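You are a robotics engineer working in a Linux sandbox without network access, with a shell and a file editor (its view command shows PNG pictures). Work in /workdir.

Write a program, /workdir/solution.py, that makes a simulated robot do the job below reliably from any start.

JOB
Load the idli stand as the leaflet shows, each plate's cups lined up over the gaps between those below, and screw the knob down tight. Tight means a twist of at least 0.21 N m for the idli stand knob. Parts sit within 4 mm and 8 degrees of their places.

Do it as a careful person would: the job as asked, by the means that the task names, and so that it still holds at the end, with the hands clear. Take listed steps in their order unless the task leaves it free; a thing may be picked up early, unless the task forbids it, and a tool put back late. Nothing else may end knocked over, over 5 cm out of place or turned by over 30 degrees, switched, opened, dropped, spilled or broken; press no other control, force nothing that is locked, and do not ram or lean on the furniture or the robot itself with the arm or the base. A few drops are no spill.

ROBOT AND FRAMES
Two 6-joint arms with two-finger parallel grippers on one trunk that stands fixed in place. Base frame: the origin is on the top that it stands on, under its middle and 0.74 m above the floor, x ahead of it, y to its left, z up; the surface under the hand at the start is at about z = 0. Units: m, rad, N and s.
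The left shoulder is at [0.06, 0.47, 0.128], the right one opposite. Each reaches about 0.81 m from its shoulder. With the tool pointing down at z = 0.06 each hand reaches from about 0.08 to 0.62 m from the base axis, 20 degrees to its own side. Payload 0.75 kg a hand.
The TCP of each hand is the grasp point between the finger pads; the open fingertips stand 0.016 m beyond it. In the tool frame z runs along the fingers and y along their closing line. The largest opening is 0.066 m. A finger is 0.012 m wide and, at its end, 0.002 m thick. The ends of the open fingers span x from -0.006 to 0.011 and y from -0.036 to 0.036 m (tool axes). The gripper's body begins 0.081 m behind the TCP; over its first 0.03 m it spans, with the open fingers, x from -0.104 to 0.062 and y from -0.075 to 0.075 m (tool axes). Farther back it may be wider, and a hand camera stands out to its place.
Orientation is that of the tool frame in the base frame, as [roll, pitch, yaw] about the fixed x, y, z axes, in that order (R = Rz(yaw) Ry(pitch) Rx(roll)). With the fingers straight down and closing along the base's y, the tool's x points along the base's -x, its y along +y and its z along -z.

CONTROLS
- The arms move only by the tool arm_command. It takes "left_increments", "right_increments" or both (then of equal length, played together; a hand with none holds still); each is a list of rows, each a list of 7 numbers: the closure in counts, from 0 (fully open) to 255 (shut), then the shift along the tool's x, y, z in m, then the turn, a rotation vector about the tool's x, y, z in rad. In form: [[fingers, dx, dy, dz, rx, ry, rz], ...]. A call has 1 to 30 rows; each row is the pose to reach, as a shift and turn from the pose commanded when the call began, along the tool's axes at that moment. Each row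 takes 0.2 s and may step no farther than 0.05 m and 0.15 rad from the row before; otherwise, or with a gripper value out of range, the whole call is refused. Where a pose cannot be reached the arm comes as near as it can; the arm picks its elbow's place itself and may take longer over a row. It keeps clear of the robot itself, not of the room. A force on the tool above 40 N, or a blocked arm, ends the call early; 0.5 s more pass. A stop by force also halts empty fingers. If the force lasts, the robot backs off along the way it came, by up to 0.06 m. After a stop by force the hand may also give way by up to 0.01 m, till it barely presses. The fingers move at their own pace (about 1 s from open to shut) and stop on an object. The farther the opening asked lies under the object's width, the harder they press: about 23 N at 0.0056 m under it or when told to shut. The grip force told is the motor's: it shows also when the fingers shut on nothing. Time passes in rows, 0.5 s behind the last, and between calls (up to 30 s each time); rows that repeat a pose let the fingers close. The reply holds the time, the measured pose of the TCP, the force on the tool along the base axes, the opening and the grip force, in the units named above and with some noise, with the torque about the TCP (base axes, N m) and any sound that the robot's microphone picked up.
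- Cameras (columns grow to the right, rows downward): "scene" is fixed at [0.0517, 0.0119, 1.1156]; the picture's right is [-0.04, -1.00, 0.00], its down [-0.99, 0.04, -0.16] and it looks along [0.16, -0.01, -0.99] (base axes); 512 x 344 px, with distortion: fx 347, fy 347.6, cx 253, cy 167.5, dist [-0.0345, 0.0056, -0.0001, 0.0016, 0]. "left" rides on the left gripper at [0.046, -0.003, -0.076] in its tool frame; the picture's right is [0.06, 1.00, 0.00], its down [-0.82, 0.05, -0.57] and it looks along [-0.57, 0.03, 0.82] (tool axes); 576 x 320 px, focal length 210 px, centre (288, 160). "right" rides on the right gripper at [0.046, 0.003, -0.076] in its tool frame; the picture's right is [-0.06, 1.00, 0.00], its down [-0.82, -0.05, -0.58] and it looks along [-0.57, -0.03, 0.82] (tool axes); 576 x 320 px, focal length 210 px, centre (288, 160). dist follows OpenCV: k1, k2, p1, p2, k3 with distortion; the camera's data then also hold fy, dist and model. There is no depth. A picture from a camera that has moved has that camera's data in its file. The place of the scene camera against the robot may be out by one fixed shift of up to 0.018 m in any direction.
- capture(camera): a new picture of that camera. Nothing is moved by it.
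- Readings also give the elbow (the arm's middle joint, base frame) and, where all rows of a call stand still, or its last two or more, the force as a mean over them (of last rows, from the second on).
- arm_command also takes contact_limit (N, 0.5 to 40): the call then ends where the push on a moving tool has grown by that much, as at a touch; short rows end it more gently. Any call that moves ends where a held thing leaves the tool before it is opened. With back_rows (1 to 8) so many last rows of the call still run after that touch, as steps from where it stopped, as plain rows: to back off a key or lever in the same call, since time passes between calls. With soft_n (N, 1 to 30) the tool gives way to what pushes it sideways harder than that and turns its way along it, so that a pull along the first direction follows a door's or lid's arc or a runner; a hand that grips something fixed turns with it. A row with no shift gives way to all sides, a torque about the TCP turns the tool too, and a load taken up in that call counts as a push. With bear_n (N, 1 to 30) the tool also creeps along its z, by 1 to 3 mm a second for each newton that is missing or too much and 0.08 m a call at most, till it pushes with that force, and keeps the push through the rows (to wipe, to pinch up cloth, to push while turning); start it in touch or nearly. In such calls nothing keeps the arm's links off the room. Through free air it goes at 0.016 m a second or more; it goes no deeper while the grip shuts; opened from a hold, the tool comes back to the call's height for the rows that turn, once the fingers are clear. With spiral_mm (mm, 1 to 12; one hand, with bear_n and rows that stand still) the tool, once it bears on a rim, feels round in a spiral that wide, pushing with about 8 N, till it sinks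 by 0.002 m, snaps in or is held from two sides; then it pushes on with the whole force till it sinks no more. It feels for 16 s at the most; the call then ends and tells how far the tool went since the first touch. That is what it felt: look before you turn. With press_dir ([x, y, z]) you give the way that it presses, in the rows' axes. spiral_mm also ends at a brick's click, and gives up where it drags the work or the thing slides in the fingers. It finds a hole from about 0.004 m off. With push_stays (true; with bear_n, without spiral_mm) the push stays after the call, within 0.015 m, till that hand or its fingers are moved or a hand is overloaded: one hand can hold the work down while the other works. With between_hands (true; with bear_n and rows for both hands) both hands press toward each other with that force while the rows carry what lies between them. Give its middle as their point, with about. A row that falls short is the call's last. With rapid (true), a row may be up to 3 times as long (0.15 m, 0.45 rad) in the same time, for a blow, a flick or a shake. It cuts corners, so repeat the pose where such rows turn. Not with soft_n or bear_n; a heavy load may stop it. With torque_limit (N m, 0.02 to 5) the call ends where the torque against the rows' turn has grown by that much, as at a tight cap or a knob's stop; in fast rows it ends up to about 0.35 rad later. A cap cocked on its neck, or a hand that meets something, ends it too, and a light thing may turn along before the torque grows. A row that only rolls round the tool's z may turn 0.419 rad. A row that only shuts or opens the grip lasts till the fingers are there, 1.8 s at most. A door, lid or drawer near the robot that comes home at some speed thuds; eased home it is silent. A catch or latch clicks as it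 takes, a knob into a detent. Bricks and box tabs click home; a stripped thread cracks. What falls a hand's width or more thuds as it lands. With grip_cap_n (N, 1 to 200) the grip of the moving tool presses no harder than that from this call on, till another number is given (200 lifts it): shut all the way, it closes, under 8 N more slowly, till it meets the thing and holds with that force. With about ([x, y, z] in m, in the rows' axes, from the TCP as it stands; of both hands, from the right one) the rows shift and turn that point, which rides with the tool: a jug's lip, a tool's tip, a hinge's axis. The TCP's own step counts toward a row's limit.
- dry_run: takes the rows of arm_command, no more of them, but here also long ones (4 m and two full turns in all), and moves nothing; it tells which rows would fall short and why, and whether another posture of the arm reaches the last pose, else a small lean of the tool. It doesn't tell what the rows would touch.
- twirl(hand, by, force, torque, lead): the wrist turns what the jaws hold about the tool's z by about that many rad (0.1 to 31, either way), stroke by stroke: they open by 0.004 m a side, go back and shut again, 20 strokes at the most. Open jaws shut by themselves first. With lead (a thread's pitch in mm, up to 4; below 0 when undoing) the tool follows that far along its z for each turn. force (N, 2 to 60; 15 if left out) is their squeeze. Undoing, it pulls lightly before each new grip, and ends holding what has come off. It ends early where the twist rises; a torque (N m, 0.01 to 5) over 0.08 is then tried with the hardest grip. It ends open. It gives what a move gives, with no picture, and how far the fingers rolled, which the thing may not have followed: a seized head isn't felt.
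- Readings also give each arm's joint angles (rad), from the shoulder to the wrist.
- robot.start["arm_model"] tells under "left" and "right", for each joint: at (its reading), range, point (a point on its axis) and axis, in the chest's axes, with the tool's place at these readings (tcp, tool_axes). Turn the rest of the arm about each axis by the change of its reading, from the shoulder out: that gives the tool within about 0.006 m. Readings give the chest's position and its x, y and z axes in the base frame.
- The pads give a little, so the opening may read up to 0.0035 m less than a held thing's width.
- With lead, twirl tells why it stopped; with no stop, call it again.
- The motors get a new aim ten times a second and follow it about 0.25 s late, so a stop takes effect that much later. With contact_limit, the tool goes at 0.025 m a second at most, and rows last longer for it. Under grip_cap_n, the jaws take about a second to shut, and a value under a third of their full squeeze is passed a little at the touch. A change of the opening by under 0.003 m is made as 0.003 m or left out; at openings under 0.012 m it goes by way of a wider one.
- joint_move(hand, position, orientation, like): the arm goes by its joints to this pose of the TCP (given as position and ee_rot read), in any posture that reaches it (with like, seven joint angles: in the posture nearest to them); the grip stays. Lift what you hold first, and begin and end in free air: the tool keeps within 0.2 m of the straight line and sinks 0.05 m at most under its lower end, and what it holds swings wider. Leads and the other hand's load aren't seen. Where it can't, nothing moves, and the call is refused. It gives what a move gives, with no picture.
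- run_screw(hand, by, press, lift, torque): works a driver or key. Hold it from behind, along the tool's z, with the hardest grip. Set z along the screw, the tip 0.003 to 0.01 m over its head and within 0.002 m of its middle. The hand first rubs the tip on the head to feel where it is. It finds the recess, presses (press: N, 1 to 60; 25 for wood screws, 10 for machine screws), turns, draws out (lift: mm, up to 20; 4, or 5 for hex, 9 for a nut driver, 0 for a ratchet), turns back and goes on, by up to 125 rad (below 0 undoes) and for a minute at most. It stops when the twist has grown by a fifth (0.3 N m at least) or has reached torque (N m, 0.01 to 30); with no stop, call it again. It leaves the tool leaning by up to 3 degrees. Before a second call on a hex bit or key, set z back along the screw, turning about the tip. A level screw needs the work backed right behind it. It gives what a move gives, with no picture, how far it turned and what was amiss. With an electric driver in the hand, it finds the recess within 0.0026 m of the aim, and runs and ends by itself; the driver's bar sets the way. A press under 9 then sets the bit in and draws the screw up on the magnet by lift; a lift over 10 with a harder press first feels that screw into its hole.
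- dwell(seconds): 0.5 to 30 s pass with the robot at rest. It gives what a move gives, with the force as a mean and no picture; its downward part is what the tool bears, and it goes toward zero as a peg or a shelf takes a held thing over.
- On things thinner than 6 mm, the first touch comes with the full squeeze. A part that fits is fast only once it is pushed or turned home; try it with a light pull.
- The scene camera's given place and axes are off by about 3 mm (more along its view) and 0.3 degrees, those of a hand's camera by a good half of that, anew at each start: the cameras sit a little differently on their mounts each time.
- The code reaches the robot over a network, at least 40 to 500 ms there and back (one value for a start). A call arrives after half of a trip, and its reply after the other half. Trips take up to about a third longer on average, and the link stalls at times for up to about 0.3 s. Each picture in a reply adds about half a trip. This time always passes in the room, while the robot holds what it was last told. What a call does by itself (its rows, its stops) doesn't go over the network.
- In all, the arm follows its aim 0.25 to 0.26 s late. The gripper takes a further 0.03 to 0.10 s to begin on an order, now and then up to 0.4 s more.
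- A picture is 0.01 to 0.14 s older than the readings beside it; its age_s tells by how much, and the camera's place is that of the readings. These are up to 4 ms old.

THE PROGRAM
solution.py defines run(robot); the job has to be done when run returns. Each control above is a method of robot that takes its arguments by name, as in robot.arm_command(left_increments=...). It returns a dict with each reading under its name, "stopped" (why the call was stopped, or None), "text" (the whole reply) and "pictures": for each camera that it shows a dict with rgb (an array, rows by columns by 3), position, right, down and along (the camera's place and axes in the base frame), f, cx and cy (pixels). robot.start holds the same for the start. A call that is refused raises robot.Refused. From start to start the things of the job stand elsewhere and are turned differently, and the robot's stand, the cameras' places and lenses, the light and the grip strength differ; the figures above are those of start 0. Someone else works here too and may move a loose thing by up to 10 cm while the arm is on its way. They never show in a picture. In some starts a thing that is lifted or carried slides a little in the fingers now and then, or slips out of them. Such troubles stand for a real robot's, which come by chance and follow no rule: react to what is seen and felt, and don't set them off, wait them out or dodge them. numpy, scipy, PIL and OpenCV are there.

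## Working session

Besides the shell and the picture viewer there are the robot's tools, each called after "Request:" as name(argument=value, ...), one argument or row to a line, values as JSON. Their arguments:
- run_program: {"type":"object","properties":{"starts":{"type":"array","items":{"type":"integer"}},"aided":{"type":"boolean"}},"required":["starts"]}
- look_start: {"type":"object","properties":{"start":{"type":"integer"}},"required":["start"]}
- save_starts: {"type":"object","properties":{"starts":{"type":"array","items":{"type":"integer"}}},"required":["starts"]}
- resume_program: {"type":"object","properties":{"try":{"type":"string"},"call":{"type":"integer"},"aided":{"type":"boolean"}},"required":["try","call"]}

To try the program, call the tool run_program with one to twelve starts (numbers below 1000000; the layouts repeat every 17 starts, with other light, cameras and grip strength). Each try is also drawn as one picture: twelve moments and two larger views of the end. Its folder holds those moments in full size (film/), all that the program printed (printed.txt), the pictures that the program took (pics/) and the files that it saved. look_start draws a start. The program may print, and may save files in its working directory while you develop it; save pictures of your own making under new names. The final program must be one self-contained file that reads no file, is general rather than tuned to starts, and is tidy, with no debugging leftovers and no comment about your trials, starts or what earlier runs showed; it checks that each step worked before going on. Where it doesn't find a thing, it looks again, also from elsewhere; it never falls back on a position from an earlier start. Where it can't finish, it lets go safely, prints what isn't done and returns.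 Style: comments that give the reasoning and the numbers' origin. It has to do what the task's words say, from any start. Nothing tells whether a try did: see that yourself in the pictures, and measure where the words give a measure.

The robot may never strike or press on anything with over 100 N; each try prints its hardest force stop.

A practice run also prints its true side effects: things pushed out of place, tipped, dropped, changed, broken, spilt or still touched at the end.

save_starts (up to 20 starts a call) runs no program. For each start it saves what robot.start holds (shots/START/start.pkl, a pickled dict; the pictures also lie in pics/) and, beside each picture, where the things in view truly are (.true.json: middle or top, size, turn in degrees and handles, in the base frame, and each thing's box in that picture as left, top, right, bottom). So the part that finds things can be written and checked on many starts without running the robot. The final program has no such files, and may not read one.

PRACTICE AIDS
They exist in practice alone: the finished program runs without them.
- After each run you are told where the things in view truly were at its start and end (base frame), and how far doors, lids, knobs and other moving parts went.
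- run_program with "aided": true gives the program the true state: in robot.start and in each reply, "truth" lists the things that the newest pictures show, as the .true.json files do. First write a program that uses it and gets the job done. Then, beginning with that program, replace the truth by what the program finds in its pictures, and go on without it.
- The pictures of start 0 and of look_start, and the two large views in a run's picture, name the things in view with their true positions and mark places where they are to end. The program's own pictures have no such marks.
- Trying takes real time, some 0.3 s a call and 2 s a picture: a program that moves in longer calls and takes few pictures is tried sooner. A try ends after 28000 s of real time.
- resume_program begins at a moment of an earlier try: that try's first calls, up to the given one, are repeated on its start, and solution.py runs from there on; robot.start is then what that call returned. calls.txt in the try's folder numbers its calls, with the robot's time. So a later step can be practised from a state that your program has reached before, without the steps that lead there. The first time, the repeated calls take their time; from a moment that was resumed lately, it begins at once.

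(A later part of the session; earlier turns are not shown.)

View /workdir/v/a.png

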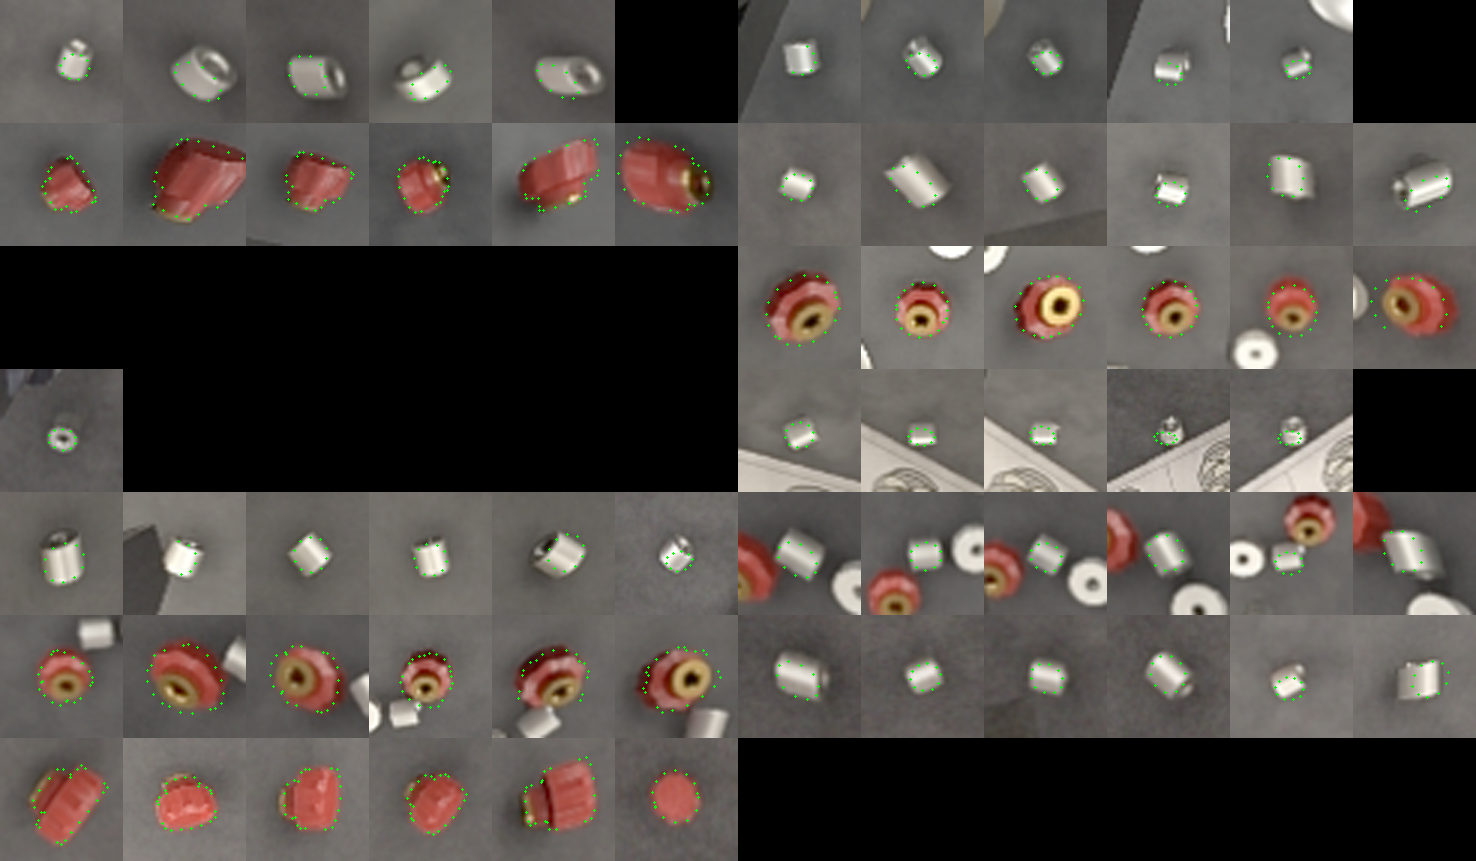

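```bash
cd /workdir && ls -la src dev runs | head -100 && wc -l src/*.py && cat src/a_geom.py src/b_see.py
```

```text
dev:
total 276
drwxr-xr-x  4 agent agent  4096 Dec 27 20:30 .
drwxr-xr-x 10 agent agent  4096 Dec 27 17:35 ..
-rw-r--r--  1 agent agent  5505 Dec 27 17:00 base0.py
-rwxr-xr-x  1 agent agent   267 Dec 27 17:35 build.sh
-rw-r--r--  1 agent agent   742 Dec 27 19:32 crop.py
-rwxr-xr-x  1 agent agent   206 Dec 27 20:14 ctx.sh
-rw-r--r--  1 agent agent   358 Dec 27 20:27 drops.py
-rw-r--r--  1 agent agent  1398 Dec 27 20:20 dry.py
-rw-r--r--  1 agent agent  1225 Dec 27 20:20 dry2.py
-rw-r--r--  1 agent agent  1706 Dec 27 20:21 dry3.py
-rw-r--r--  1 agent agent   386 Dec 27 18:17 ed.py
-rw-r--r--  1 agent agent  1138 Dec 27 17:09 fingers.py
-rw-r--r--  1 agent agent  4308 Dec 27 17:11 fit0.py
-rw-r--r--  1 agent agent   975 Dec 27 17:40 jt.py
-rw-r--r--  1 agent agent  1654 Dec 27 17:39 jt2.py
-rw-r--r--  1 agent agent  1341 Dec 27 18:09 kp.py
-rw-r--r--  1 agent agent  1446 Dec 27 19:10 kp2.py
-rw-r--r--  1 agent agent  1019 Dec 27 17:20 lib.py
-rw-r--r--  1 agent agent  1298 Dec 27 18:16 mast.py
-rw-r--r--  1 agent agent   886 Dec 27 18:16 mast2.py
-rw-r--r--  1 agent agent   951 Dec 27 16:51 mont.py
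-rw-r--r--  1 agent agent  1386 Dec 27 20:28 off.py
-rw-r--r--  1 agent agent   607 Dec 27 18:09 ov.py
-rw-r--r--  1 agent agent  1995 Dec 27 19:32 plan.py
-rw-r--r--  1 agent agent   678 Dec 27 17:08 sheet.py
-rw-r--r--  1 agent agent   614 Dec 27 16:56 show.py
-rw-r--r--  1 agent agent 54926 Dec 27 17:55 sol_012.py
drwxr-xr-x  2 agent agent  4096 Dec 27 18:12 src_012
drwxr-xr-x  2 agent agent  4096 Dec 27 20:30 src_025
-rwxr-xr-x  1 agent agent   288 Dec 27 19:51 sum.sh
-rw-r--r--  1 agent agent   635 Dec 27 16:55 t1.py
-rw-r--r--  1 agent agent  1545 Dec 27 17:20 t10.py
-rw-r--r--  1 agent agent  1154 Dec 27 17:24 t11.py
-rw-r--r--  1 agent agent   454 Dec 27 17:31 t12.py
-rw-r--r--  1 agent agent   636 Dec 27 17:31 t13.py
-rw-r--r--  1 agent agent  1933 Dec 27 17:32 t14.py
-rw-r--r--  1 agent agent   867 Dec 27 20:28 t15.py
-rw-r--r--  1 agent agent  1794 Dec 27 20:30 t16.py
-rw-r--r--  1 agent agent   719 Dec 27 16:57 t2.py
-rw-r--r--  1 agent agent   605 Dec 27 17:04 t3.py
-rw-r--r--  1 agent agent  1322 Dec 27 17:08 t4.py
-rw-r--r--  1 agent agent   785 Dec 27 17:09 t5.py
-rw-r--r--  1 agent agent  1283 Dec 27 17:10 t6.py
-rw-r--r--  1 agent agent  1950 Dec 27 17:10 t7.py
-rw-r--r--  1 agent agent  2317 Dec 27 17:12 t8.py
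-rw-r--r--  1 agent agent  2702 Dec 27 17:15 t9.py
-rw-r--r--  1 agent agent   715 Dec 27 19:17 tq.py
-rw-r--r--  1 agent agent   456 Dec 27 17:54 tr.py
-rw-r--r--  1 agent agent  8788 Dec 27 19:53 wrap.py
-rw-r--r--  1 agent agent   480 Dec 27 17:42 x1.py
-rw-r--r--  1 agent agent   123 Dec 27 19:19 x2.py
-rw-r--r--  1 agent agent  1445 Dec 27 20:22 x3.py

runs:
total 208
drwxr-xr-x 52 agent agent 4096 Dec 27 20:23 .
drwxr-xr-x 10 agent agent 4096 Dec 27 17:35 ..
drwxr-xr-x  3 agent agent 4096 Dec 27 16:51 002_start1
drwxr-xr-x  4 agent agent 4096 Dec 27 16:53 003_start0
drwxr-xr-x  4 agent agent 4096 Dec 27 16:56 004_start0
drwxr-xr-x  4 agent agent 4096 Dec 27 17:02 005_start0
drwxr-xr-x  4 agent agent 4096 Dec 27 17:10 006_start0
drwxr-xr-x  4 agent agent 4096 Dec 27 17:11 006_start12
drwxr-xr-x  4 agent agent 4096 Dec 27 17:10 006_start9
drwxr-xr-x  5 agent agent 4096 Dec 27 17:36 007_start16
drwxr-xr-x  5 agent agent 4096 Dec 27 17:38 008_start16
drwxr-xr-x  5 agent agent 4096 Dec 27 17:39 009_start16
drwxr-xr-x  5 agent agent 4096 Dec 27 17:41 010_start16
drwxr-xr-x  5 agent agent 4096 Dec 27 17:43 011_start16
drwxr-xr-x  5 agent agent 4096 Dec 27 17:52 012_start16
drwxr-xr-x  4 agent agent 4096 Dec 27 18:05 013_start16
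drwxr-xr-x  4 agent agent 4096 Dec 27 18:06 014_start16
drwxr-xr-x  5 agent agent 4096 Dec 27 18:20 015_start2
drwxr-xr-x  5 agent agent 4096 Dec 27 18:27 015_start5
drwxr-xr-x  5 agent agent 4096 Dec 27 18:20 015_start7
drwxr-xr-x  5 agent agent 4096 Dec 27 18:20 015_start9
drwxr-xr-x  5 agent agent 4096 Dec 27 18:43 016_start5
drwxr-xr-x  5 agent agent 4096 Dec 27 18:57 017_start5
drwxr-xr-x  5 agent agent 4096 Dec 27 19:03 018_start5
drwxr-xr-x  5 agent agent 4096 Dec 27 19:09 019_start5
drwxr-xr-x  5 agent agent 4096 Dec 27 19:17 020_start5
drwxr-xr-x  5 agent agent 4096 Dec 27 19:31 021_start5
drwxr-xr-x  5 agent agent 4096 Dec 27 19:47 022_start1
drwxr-xr-x  5 agent agent 4096 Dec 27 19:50 022_start2
drwxr-xr-x  5 agent agent 4096 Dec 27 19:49 022_start7
drwxr-xr-x  5 agent agent 4096 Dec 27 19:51 022_start9
drwxr-xr-x  5 agent agent 4096 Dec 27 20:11 023_start10
drwxr-xr-x  5 agent agent 4096 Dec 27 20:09 023_start11
drwxr-xr-x  5 agent agent 4096 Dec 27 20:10 023_start13
drwxr-xr-x  5 agent agent 4096 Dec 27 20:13 023_start14
drwxr-xr-x  5 agent agent 4096 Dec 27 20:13 023_start15
drwxr-xr-x  5 agent agent 4096 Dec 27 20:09 023_start17
drwxr-xr-x  5 agent agent 4096 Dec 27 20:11 023_start18
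drwxr-xr-x  5 agent agent 4096 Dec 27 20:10 023_start19
drwxr-xr-x  5 agent agent 4096 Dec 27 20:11 023_start3
drwxr-xr-x  5 agent agent 4096 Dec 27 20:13 023_start4
drwxr-xr-x  5 agent agent 4096 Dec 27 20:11 023_start6
drwxr-xr-x  5 agent agent 4096 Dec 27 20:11 023_start8
  189 src/a_geom.py
  344 src/b_see.py
  198 src/c_arm.py
  102 src/d_find.py
  111 src/e_plan.py
  159 src/f_scene.py
  418 src/g_job.py
 1521 total
import copy
from collections import namedtuple

import cv2
import numpy as np

MM = 1e-3
DEG = np.pi / 180
UP = np.array([0.0, 0.0, 1.0])
QUARTER = np.pi / 2

# ---------------------------------------------------------------- the parts
# Sizes measured in close-up pictures. A part's frame lies on its axis, at the
# level where it would touch the table.
HEIGHT = {"spacer": 17 * MM, "collar": 9 * MM, "plate": 27 * MM, "knob": 26 * MM, "stand": 162 * MM}
RADIUS = {"spacer": 9.5 * MM, "collar": 14.2 * MM, "plate": 83 * MM, "knob": 16.4 * MM, "stand": 60.3 * MM}
HUB_RADIUS = 10 * MM
SHEET = 14 * MM           # top of a plate's sheet, and of the batter
CUP_RING, CUP_RADIUS = 46.6 * MM, 28.5 * MM
BORE, CHAMFER = 4.3 * MM, 1.0 * MM
FOOT = 3.6 * MM           # thickness of the stand's disc
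ROD_RADIUS, THREAD_RADIUS, THREAD_LENGTH = 3.7 * MM, 4.0 * MM, 14 * MM
COUNTERBORE = 5.5 * MM    # the knob slips this far over the rod before its thread begins
# The parts that can topple when they fall, as cylinders (radius, from, to), and the tilts at which they come to rest.
# The knob has a head and a neck; at 58 degrees it leans on both.
BARRELS = {"spacer": np.array([[9.5, 0, 17]]) * MM, "knob": np.array([[15.7, 9.5, 25], [10, 1.5, 9.5]]) * MM}
TILTS = {"spacer": (QUARTER,), "knob": (58 * DEG, QUARTER, np.pi)}


# ----------------------------------------------------------------- geometry
def turn(vector):
    return cv2.Rodrigues(np.asarray(vector, float))[0]


def turn_vector(matrix):
    sine = 0.5 * np.array([matrix[2, 1] - matrix[1, 2], matrix[0, 2] - matrix[2, 0], matrix[1, 0] - matrix[0, 1]])
    size = np.linalg.norm(sine)
    return sine * np.arctan2(size, (np.trace(matrix) - 1) / 2) / max(size, 1e-12)


def frame(position=(0, 0, 0), axes=None):
    pose = np.eye(4)
    pose[:3, 3] = position
    if axes is not None:
        pose[:3, :3] = axes
    return pose


def twist(six):
    """Pose from a shift and a rotation vector."""
    return frame(six[:3], turn(six[3:]))


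def spin(axis, angle):
    return frame(axes=turn(np.eye(3)[axis] * angle))


def inverse(pose):
    return frame(-pose[:3, :3].T @ pose[:3, 3], pose[:3, :3].T)


def squared_up(pose):
    """The nearest pose with exactly square axes; rounding errors would otherwise grow from step to step."""
    left, _, right = np.linalg.svd(pose[:3, :3])
    return frame(pose[:3, 3], left @ right)


def alike(pose, other):
    return np.linalg.norm((pose - other)[:3, 3]) < 15 * MM and np.linalg.norm(turn_vector(pose.T[:3, :3] @ other[:3, :3])) < 0.2


def carry(pose, points):
    return points @ pose[:3, :3].T + pose[:3, 3]


def shifted(pose, shift):
    return frame(shift) @ pose


def adjoint(pose):
    """Takes a small twist given in `pose`'s frame into the frame that `pose` is given in."""
    out = np.zeros((6, 6))
    out[:3, :3] = out[3:, 3:] = pose[:3, :3]
    out[:3, 3:] = np.cross(pose[:3, 3], pose[:3, :3].T).T
    return out


def wrap(angle, period=2 * np.pi):
    return (angle + period / 2) % period - period / 2


def unit(angle):
    angle = np.asarray(angle, float)
    return np.stack([np.cos(angle), np.sin(angle), 0 * angle], -1)


def attitude(heading, lean):
    """Tool axes with the fingers leaning from straight down toward `heading`, the camera behind them."""
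    return (spin(2, heading) @ spin(1, np.pi - lean))[:3, :3]


def resting(kind, tilt):
    """The pose of a part with its top tilted toward x, as it rests on the table with its main barrel over the origin."""
    if not tilt:
        return frame()
    middle = BARRELS[kind][0, 1:].mean()
    height = max(radius * np.sin(tilt) + (middle - z) * np.cos(tilt) for radius, *ends in BARRELS[kind] for z in ends)
    return frame(UP * height) @ spin(1, tilt) @ frame(-UP * middle)


def heading_of(tool):
    return np.arctan2(-tool[0, 1], tool[1, 1])


def yaw_of(pose):
    return np.arctan2(pose[1, 0], pose[0, 0])


def read_pose(reply, side):
    roll, pitch, yaw = reply[side + "_ee_rot"]
    return frame(reply[side + "_position"]) @ spin(2, yaw) @ spin(1, pitch) @ spin(0, roll)


def camera_pose(picture):
    axes = np.column_stack([picture["right"], picture["down"], picture["along"]])
    return squared_up(frame(picture["position"], axes))


# --------------------------------------------------------------- arm model
class Chain:
    """Kinematics of one arm: as its motors read it, and as it truly is for given error terms."""

    AXES = (2, 1, 1, 2, 1, 2)
    # Spreads of the error terms. The joints' zero offsets make up the stated
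    # 2 to 6 degrees; the mount's spread is the stated one.
    SPREAD = np.concatenate([
        [0.012, 0.012, 0.015, 0.03, 0.03, 0.03],          # joint zeros
        [0.003] * 3 + [0.008] * 3,                        # foot of the arm
        ([0.0004] * 3 + [0.0015] * 3) * 5,                # links
        [0.0015] * 3 + [0.004] * 3,                       # camera mount
        [0.02] * 4,                                       # sag under its own weight, rad per m of lever
        [0.01] * 4,                                       # more sag under a plate
    ])

    def __init__(self, start, side):
        model = start["arm_model"][side]
        points = np.array(model["point"]) + start["chest position"]
        tcp = np.array(model["tcp"]) + start["chest position"]
        self.shoulder = points[1]
        self.upper = np.linalg.norm(points[3] - points[1])
        self.fore = np.linalg.norm(points[5] - points[3])
        self.hand = np.linalg.norm(tcp - points[5])
        self.mount = inverse(read_pose(start, side)) @ camera_pose(start["pictures"][side])

    def joints(self, pose):
        """Bearing, upper arm's slope, elbow's bend (0 is straight), forearm roll, wrist bend, hand roll."""
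        to_wrist = pose[:3, 3] - self.hand * pose[:3, 2] - self.shoulder
        span = np.linalg.norm(to_wrist)
        cosine = (span ** 2 - self.upper ** 2 - self.fore ** 2) / (2 * self.upper * self.fore)
        elbow = np.arccos(np.clip(cosine, -1, 1))
        bearing = np.arctan2(to_wrist[1], to_wrist[0])
        slope = np.arccos(to_wrist[2] / span) - np.arctan2(self.fore * np.sin(elbow),
                                                           self.upper + self.fore * np.cos(elbow))
        wrist = (turn(UP * bearing) @ turn([0, slope + elbow, 0])).T @ pose[:3, :3]
        return np.array([bearing, slope, elbow, np.arctan2(wrist[1, 2], wrist[0, 2]),
                         np.arccos(np.clip(wrist[2, 2], -1, 1)), np.arctan2(wrist[2, 1], -wrist[2, 0])])

    def links(self, angles, faults=np.zeros((6, 6))):
        """The frame ahead of each joint, then the tool's."""
        pose, out = frame(self.shoulder), []
        for axis, angle, fault, length in zip(self.AXES, angles, faults, (0, self.upper, self.fore, 0, 0, self.hand)):
            out.append(pose @ twist(fault))
            pose = out[-1] @ spin(axis, angle) @ frame(UP * length)
        return out + [pose]

    def true(self, read, errors, load):
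        """True tool and camera poses for a read pose, and the camera's twist (base frame) per error term."""
        angles = self.joints(read)
        weight_at = read[:3, 3] - 0.1 * read[:3, 2]
        levers = np.zeros((6, 8))
        for j, link in enumerate(self.links(angles)[1:5], 1):
            for k, point in ((j - 1, weight_at), (j + 3, read[:3, 3])):
                levers[j, k] = -np.cross(link[:3, self.AXES[j]], point - link[:3, 3])[2]
        levers[:, 4:] *= load
        links = self.links(angles + errors[:6] + levers @ errors[48:], errors[6:42].reshape(6, 6))
        camera = links[6] @ self.mount @ twist(errors[42:48])
        moves = [adjoint(link) for link in links[:6]]
        by_joint = np.column_stack([move[:, 3 + axis] for move, axis in zip(moves, self.AXES)])
        return links[6], camera, np.hstack([by_joint, *moves, adjoint(camera), by_joint @ levers])


# ----------------------------------------------------------------- pictures
# Corners of one finger in the tool frame: x, distance outward from its pad, z.
FINGER = np.array([[-4.5, 0, 16.5], [8, 0, 16.5], [-4.5, 3, 16.5], [8, 3, 16.5], [29, 0, -50], [27, 16, -45],
                   [-18, 0, -66], [-18, 25, -66], [36, 0, -66], [36, 25, -60]]) * MM


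class View:
    """One picture of a hand camera, with the pose that the motors read for it."""

    def __init__(self, picture, side, chain, width, load):
        self.side, self.load = side, load
        self.read = camera_pose(picture) @ inverse(chain.mount)
        self.focal = picture["f"]
        self.centre = np.array([picture["cx"], picture["cy"]]) - 0.5
        # The square root evens out the grain between dark and bright areas.
        self.colour = cv2.GaussianBlur(np.sqrt(picture["rgb"].astype(np.float32) / 255), (0, 0), 0.6)
        self.gray = self.colour.mean(axis=2)
        self.red = 2 * (self.colour[..., 0] - self.colour[..., 1])
        self.free = np.zeros(self.gray.shape, np.uint8)
        self.free[3:-3, 3:-3] = 1
        for sign in (-1, 1):
            corners = (FINGER + [0, width / 2, 0]) * [1, sign, 1]
            pixels = self.project(carry(inverse(chain.mount), corners)).astype(np.int32)
            cv2.fillConvexPoly(self.free, cv2.convexHull(pixels), 0)
        self.free = cv2.erode(self.free, np.ones((7, 7), np.uint8))
        self.blinds = []     # discs that hide what is behind them: (pose in the camera's frame, radius)

    def project(self, points):
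        pixels = points[..., :2] / np.maximum(points[..., 2:], 5 * MM) * self.focal + self.centre
        return np.clip(pixels, -1e4, 1e4)

    def sees(self, points):
        pixels = self.project(points)
        seen = (points[..., 2] > 0.02) & (sample(self.free, pixels, cv2.INTER_NEAREST) > 0)
< truncated lines 335-360 >
...y)]))

    def flanks(radius, low, high, polarity):
        away = np.hypot(eye[0], eye[1])
        if away < 2 * radius or high <= low:
            return
        count = int(np.clip((high - low) * away * focal / np.sum((eye - UP * high) ** 2) / 3.5, 2, 24))
        for sign in (-1, 1):
            out = unit(np.arctan2(eye[1], eye[0]) + sign * np.arccos(radius / away))
            rows.append(np.array([[*(out * radius + UP * z), *UP, *out, polarity]
                                  for z in np.linspace(low, high, count)]))

    def bore(top):
        circle(BORE + CHAMFER, top, -1, 1)
        if not mounted:
            circle(BORE, top - CHAMFER, -1, -1)

    radius, top = RADIUS[kind], HEIGHT[kind]
    close = np.linalg.norm(eye - UP * top) < 0.2     # from farther off the small edges blur into each other
    if thing.tilt:
        # The silhouette of its barrels, less what one of them has before or behind it.
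        for radius, low, high in BARRELS[kind]:
            circle(radius, low, 1, np.sign(eye[2] - low))
            circle(radius, high, 1, np.sign(high - eye[2]))
            flanks(radius, low + 2 * MM, high - 2 * MM, 1)
        rows = np.vstack(rows)
        rays = rows[:, :3] + np.linspace(-0.03, 0.03, 31)[:, None, None] * (eye - rows[:, :3]) / np.linalg.norm(eye)
        inside = [(np.hypot(rays[..., 0], rays[..., 1]) < radius - MM) & (rays[..., 2] > low) & (rays[..., 2] < high)
                  for radius, low, high in BARRELS[kind]]
        return rows[~np.any(inside, axis=(0, 1))]
    if kind == "plate":
        for cup in unit(np.arange(4) * QUARTER):
            circle(CUP_RADIUS, SHEET, 1, at=cup * CUP_RING)
        circle(radius, SHEET, 1, -1)
        if close and not covered:
            bore(top)
            circle(HUB_RADIUS, top, 0, -1)
            flanks(HUB_RADIUS, SHEET + 2 * MM, top - 2 * MM, 0)
    elif kind == "stand":
        if covered < 40 * MM:
            circle(radius, FOOT, 1)
        flanks(THREAD_RADIUS, max(covered, top - THREAD_LENGTH) + MM, top - 2 * MM, 0)
        flanks(ROD_RADIUS, max(covered + 6 * MM, top - 0.07), top - THREAD_LENGTH - 3 * MM, 0)
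    elif kind == "knob":
        # Eight lobes; this is their mean radius, and that of the flat top.
        circle(14.8 * MM, top - 1.5 * MM, 1, -1)
        circle(15.3 * MM, 9.5 * MM, 1, 1)
        flanks(15.8 * MM, 11 * MM, top - 4 * MM, 1)
    elif not covered:
        # Steel is brighter than the table, but may be darker than a plate behind it.
        if close or not mounted:
            circle(radius, top, not mounted, -1)
            circle(radius - 0.2 * MM, top, not mounted, 1)
        if close:
            bore(top)
            flanks(radius, 2 * MM, top - 2 * MM, 0)
            circle(radius, 0, 0, 1)
    return np.vstack(rows) if rows else np.zeros((0, 10))


class Contour:
    """A part's outline laid over a picture, for a pose given in the camera's frame."""

    def __init__(self, view, thing, pose):
        self.view, self.kind, self.pose = view, thing.kind, pose
        self.image = view.red if thing.kind == "knob" else view.gray
        rows = outline(thing, inverse(pose)[:3, 3], view.focal)
        self.total = len(rows)
        self.rows = rows[view.sees(carry(pose, rows[:, :3]))] if len(rows) else rows
        self.support = 0.0     # the share of these points that have found an edge
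        self.needed = {"stand": 0.4, "knob": 0.35}.get(thing.kind, 0.5)
        if thing.kind == "plate" and np.linalg.norm(pose[:3, 3]) < 0.17:
            self.needed = 0.3     # from so near, the glare of the cups' walls reverses many edges

    def lay(self, motion):
        """Pixels, outward normals, and the pixels moved along those per unit of twist."""
        pose = self.pose @ twist(motion)
        points = carry(pose, self.rows[:, :3])
        pixels = self.view.project(points)
        along, out = (self.view.project(points + 1e-5 * self.rows[:, k:k + 3] @ pose[:3, :3].T) - pixels for k in (3, 6))
        normals = along[:, ::-1] * [1, -1] / (np.linalg.norm(along, axis=1, keepdims=True) + 1e-12)
        normals *= np.sign(np.sum(normals * out, axis=1, keepdims=True))
        slope = np.column_stack([normals, -np.sum(normals * points[:, :2], axis=1) / points[:, 2]])
        slope = slope * self.view.focal / points[:, 2:] @ pose[:3, :3]
        return pixels, normals, np.hstack([slope, np.cross(self.rows[:, :3], slope)])

    def steps(self, pixels, normals, half):
        """Brightness step across each edge point, signed so that the expected one is positive."""
        step = sample(self.image, pixels - half * normals) - sample(self.image, pixels + half * normals)
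        return np.where(self.rows[:, 9] == 0, abs(step), step * self.rows[:, 9])

    def search(self, prior):
        """The yaw and the shift in the picture at which most of the outline meets an edge, given the twist's covariance."""
        slopes, yaws = self.lay(np.zeros(6))[2], [0.0]
        if self.kind == "plate":
            # Steps of 0.04 rad move a cup by under 2 mm.
            yaws = 0.04 * np.array(sorted(range(-5, 6), key=abs)[:1 + 2 * int(2.5 * np.sqrt(prior[5, 5]) / 0.04)])
        reach = np.clip(2.5 * np.sqrt(np.einsum("ni,ij,nj->n", slopes, prior, slopes).max()), 2, 28)
        ticks = np.arange(-np.ceil(reach), np.ceil(reach) + 1)
        shifts = np.stack(np.meshgrid(ticks, ticks), -1).reshape(-1, 1, 2)
        found = []
        for yaw in yaws:
            pixels, normals, _ = self.lay(np.eye(6)[5] * yaw)
            # Capped, so that one glaring edge cannot outvote many faint ones.
            scores = np.tanh(self.steps(pixels + shifts, normals, 1.2) / 0.1).mean(axis=1)
            scores -= 0.1 * np.sum(shifts[:, 0] ** 2, axis=1) / reach ** 2
            found.append((yaw, shifts[scores.argmax(), 0], scores.max()))
        return max(found, key=lambda option: option[2])[:2]

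    def edges(self, pixels, normals, reach):
        """Distance along each normal to the best edge within `reach` pixels, and whether there is one."""
        ticks = np.arange(-reach - 0.5, reach + 0.6, 0.5)
        steps = self.steps(pixels + ticks[:, None, None] * normals, normals, 0.8)
        peaks = (steps[1:-1] >= steps[:-2]) & (steps[1:-1] > steps[2:]) & (steps[1:-1] > 0.018)
        rank = peaks * np.sqrt(abs(steps[1:-1])) * np.exp(-(ticks[1:-1, None] / reach) ** 2)
        best, index = rank.argmax(axis=0) + 1, np.arange(len(pixels))
        before, peak, after = (steps[best + k, index] for k in (-1, 0, 1))
        fine = np.clip(0.25 * (before - after) / np.minimum(before - 2 * peak + after, -1e-6), -0.25, 0.25)
        return ticks[best] + fine, rank.max(axis=0) > 0


def align(contours, prior):
    """Twists that bring the contours onto the picture's edges, given their joint covariance.

    Returns the twists and their covariance, and leaves with each contour the
    share of its points that found an edge.
    """
    count = len(contours)
    motion, stiffness = np.zeros((count, 6)), np.linalg.inv(prior)
    motion[:, 5], shifts = zip(*(contour.search(prior[6 * k:6 * k + 6, 6 * k:6 * k + 6])
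                                 for k, contour in enumerate(contours)))
    for reach, tolerance in ((3, 2.0), (3, 1.2), (2, 0.8), (2, 0.7), (1.5, 0.7)):
        targets = []
        for k, contour in enumerate(contours):
            pixels, normals, _ = contour.lay(motion[k])
            distance, found = contour.edges(pixels + shifts[k], normals, reach)
            targets.append((pixels + shifts[k] + normals * distance[:, None], found))
            contour.support = np.mean(found & (abs(distance) < 1.0))
        for step in range(3):
            information, pull = stiffness.copy(), -stiffness @ motion.ravel()
            for k, (contour, (target, found)) in enumerate(zip(contours, targets)):
                pixels, normals, slopes = contour.lay(motion[k])
                miss = np.sum((target - pixels) * normals, axis=1)
                # One pixel per point: three times the scatter, as the errors along an edge go together.
                weight = found / (1 + (miss / (tolerance + (0 if step else np.linalg.norm(shifts[k])))) ** 2)
                if contour.kind == "knob":
                    weight = weight / 4
                information[6 * k:6 * k + 6, 6 * k:6 * k + 6] += slopes.T @ (slopes * weight[:, None])
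                pull[6 * k:6 * k + 6] += slopes.T @ (weight * miss)
            motion += np.linalg.solve(information, pull).reshape(count, 6)
        shifts = np.zeros((count, 2))
    return motion.ravel(), np.linalg.inv(information)


def refit(view, thing, pose, tool):
    """A held part's pose in the camera's frame, found from its last one, and the share of its outline that fits.

    `tool` is given in that frame too.
    """
    view.blinds = []
    tilts = thing.kind != "knob"     # a knob's outline is much the same at any small tilt
    usual = np.repeat([1.2 * MM, 0.02 if tilts else 0.001], 3)

    def fit(start, spreads):
        for spread in spreads:
            contour = Contour(view, thing, start)
            if len(contour.rows) < 8:
                return 0.0, start
            start = start @ twist(align([contour], np.diag(usual * spread) ** 2)[0])
        return contour.support, start

    near = fit(pose, (1.0, 0.5))
    # It may have slid along the pads, or swung between them. A wide search can be misled, so it has to win clearly.
    pads = tool @ frame(UP * 8 * MM)
    starts = [pads @ spin(1, swing * DEG) @ inverse(pads) @ pose for swing in ((0, -7, 7, -15, 15) if tilts else (0,))]
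    far = max((fit(start, (3.0, 1.0, 0.5)) for start in starts), key=lambda option: option[0])
    return far if far[0] > near[0] + 0.15 else near


# ---------------------------------------------------------------- the world
class Thing:
    def __init__(self, kind, index):
        self.kind, self.index = kind, index     # index: where its x, y, z and yaw stand in the state
        self.covered = 0.0                      # other parts hide its rod or its hub up to this height
        self.mounted = False                    # whether the rod passes through its bore
        self.tilt = 0.0                         # if it has toppled: toward its yaw
        self.misses = 0                         # pictures in a row that should have shown it and didn't


class World:
    """Kalman filter over both arms' error terms and the places of the things.

    The read pose of a hand is degrees off, but in a way that a few constant
    terms describe. Every picture of things of known size on the flat table
    refines those terms along with the places.
    """

    def __init__(self, chains):
        self.chains, size = chains, len(Chain.SPREAD)
        self.terms = {side: slice(k * size, (k + 1) * size) for k, side in enumerate(chains)}
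        self.mean = np.zeros(size * len(chains))
        self.cov = np.diag(np.tile(Chain.SPREAD, len(chains)) ** 2)
        self.things = []

    def add(self, kind, place, spread, on=None):
        self.things.append(Thing(kind, len(self.mean)))
        self.mean, self.cov = np.pad(self.mean, (0, 4)), np.pad(self.cov, (0, 4))
        self.put(self.things[-1], place, spread, on)
        return self.things[-1]

    def put(self, thing, place, spread, on=None):
        """Sets a thing's x, y, z and yaw anew; with `on`, its x and y go with those of that thing."""
        own = slice(thing.index, thing.index + 4)
        keep = np.eye(len(self.mean))
        keep[own] = 0
        if on:
            keep[thing.index:thing.index + 2, on.index:on.index + 2] = np.eye(2)
        self.mean[own] = place
        self.cov = keep @ self.cov @ keep.T
        self.cov[own, own] += np.diag(np.square(spread))

    def loosen(self, things, spread):
        """Allows for the things having moved, together, by about this x, y, z and yaw."""
        for axis, amount in enumerate(spread):
            where = [thing.index + axis for thing in things]
            self.cov[np.ix_(where, where)] += amount ** 2

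    def place(self, thing):
        return self.mean[thing.index:thing.index + 3].copy()

    def yaw(self, thing):
        return self.mean[thing.index + 3]

    def pose(self, thing):
        return frame(self.place(thing), turn(UP * self.yaw(thing))) @ resting(thing.kind, thing.tilt)

    def all(self, kind):
        return [thing for thing in self.things if thing.kind == kind]

    def apart(self, thing, place):
        return np.linalg.norm((self.place(thing) - place)[:2])

    def true(self, side, read, load):
        return self.chains[side].true(read, self.mean[self.terms[side]], load)

    def camera(self, view):
        return self.true(view.side, view.read, view.load)[1]

    def observe(self, view, things):
        """Takes in a picture. Returns the things that it confirms, and those that it should show but doesn't."""
        _, camera, by_term = self.true(view.side, view.read, view.load)
        missed, entries = [], []
        for thing in things:
            pose = inverse(camera) @ self.pose(thing)
            contour = Contour(view, thing, pose)
            height = (camera[2, 3] - self.place(thing)[2] - SHEET) / np.linalg.norm(pose[:3, 3])
            # Far or grazing views add bias rather than knowledge.
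            fair = thing.kind == "stand" or height > 0.2 and len(contour.rows) >= 0.3 * contour.total
            if fair and len(contour.rows) >= 8 and np.linalg.norm(pose[:3, 3]) < 0.6:
                entries.append((thing, contour))
        while entries:
            gain = np.zeros((6 * len(entries), len(self.mean)))
            by_camera = np.vstack([-adjoint(inverse(contour.pose)) for _, contour in entries])
            gain[:, self.terms[view.side]] = by_camera @ adjoint(inverse(camera)) @ by_term
            for k, (thing, _) in enumerate(entries):
                by_place = adjoint(inverse(self.pose(thing)) @ frame(self.place(thing)))
                gain[6 * k:6 * k + 6, thing.index:thing.index + 4] = by_place[:, [0, 1, 2, 5]]
            # What the terms leave unexplained in a camera's pose, and the bias of one outline's fit.
            stray = np.diag(np.repeat([0.25 * MM, 0.0012], 3) ** 2)
            bias = np.diag(np.tile(np.repeat([0.2 * MM, 0.002], 3), len(entries)) ** 2)
            prior = gain @ self.cov @ gain.T + by_camera @ stray @ by_camera.T + bias
            motion, posterior = align([contour for _, contour in entries], prior)
            worst = min(entries, key=lambda entry: entry[1].support - entry[1].needed)
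            if worst[1].support < worst[1].needed:
                entries.remove(worst)
                missed.append(worst[0])
                continue
            blend = np.linalg.solve(prior, gain @ self.cov).T
            self.mean = self.mean + blend @ motion
            self.cov = self.cov - blend @ (prior - posterior) @ blend.T
            self.cov = (self.cov + self.cov.T) / 2
            break
        return [thing for thing, _ in entries], missed
```

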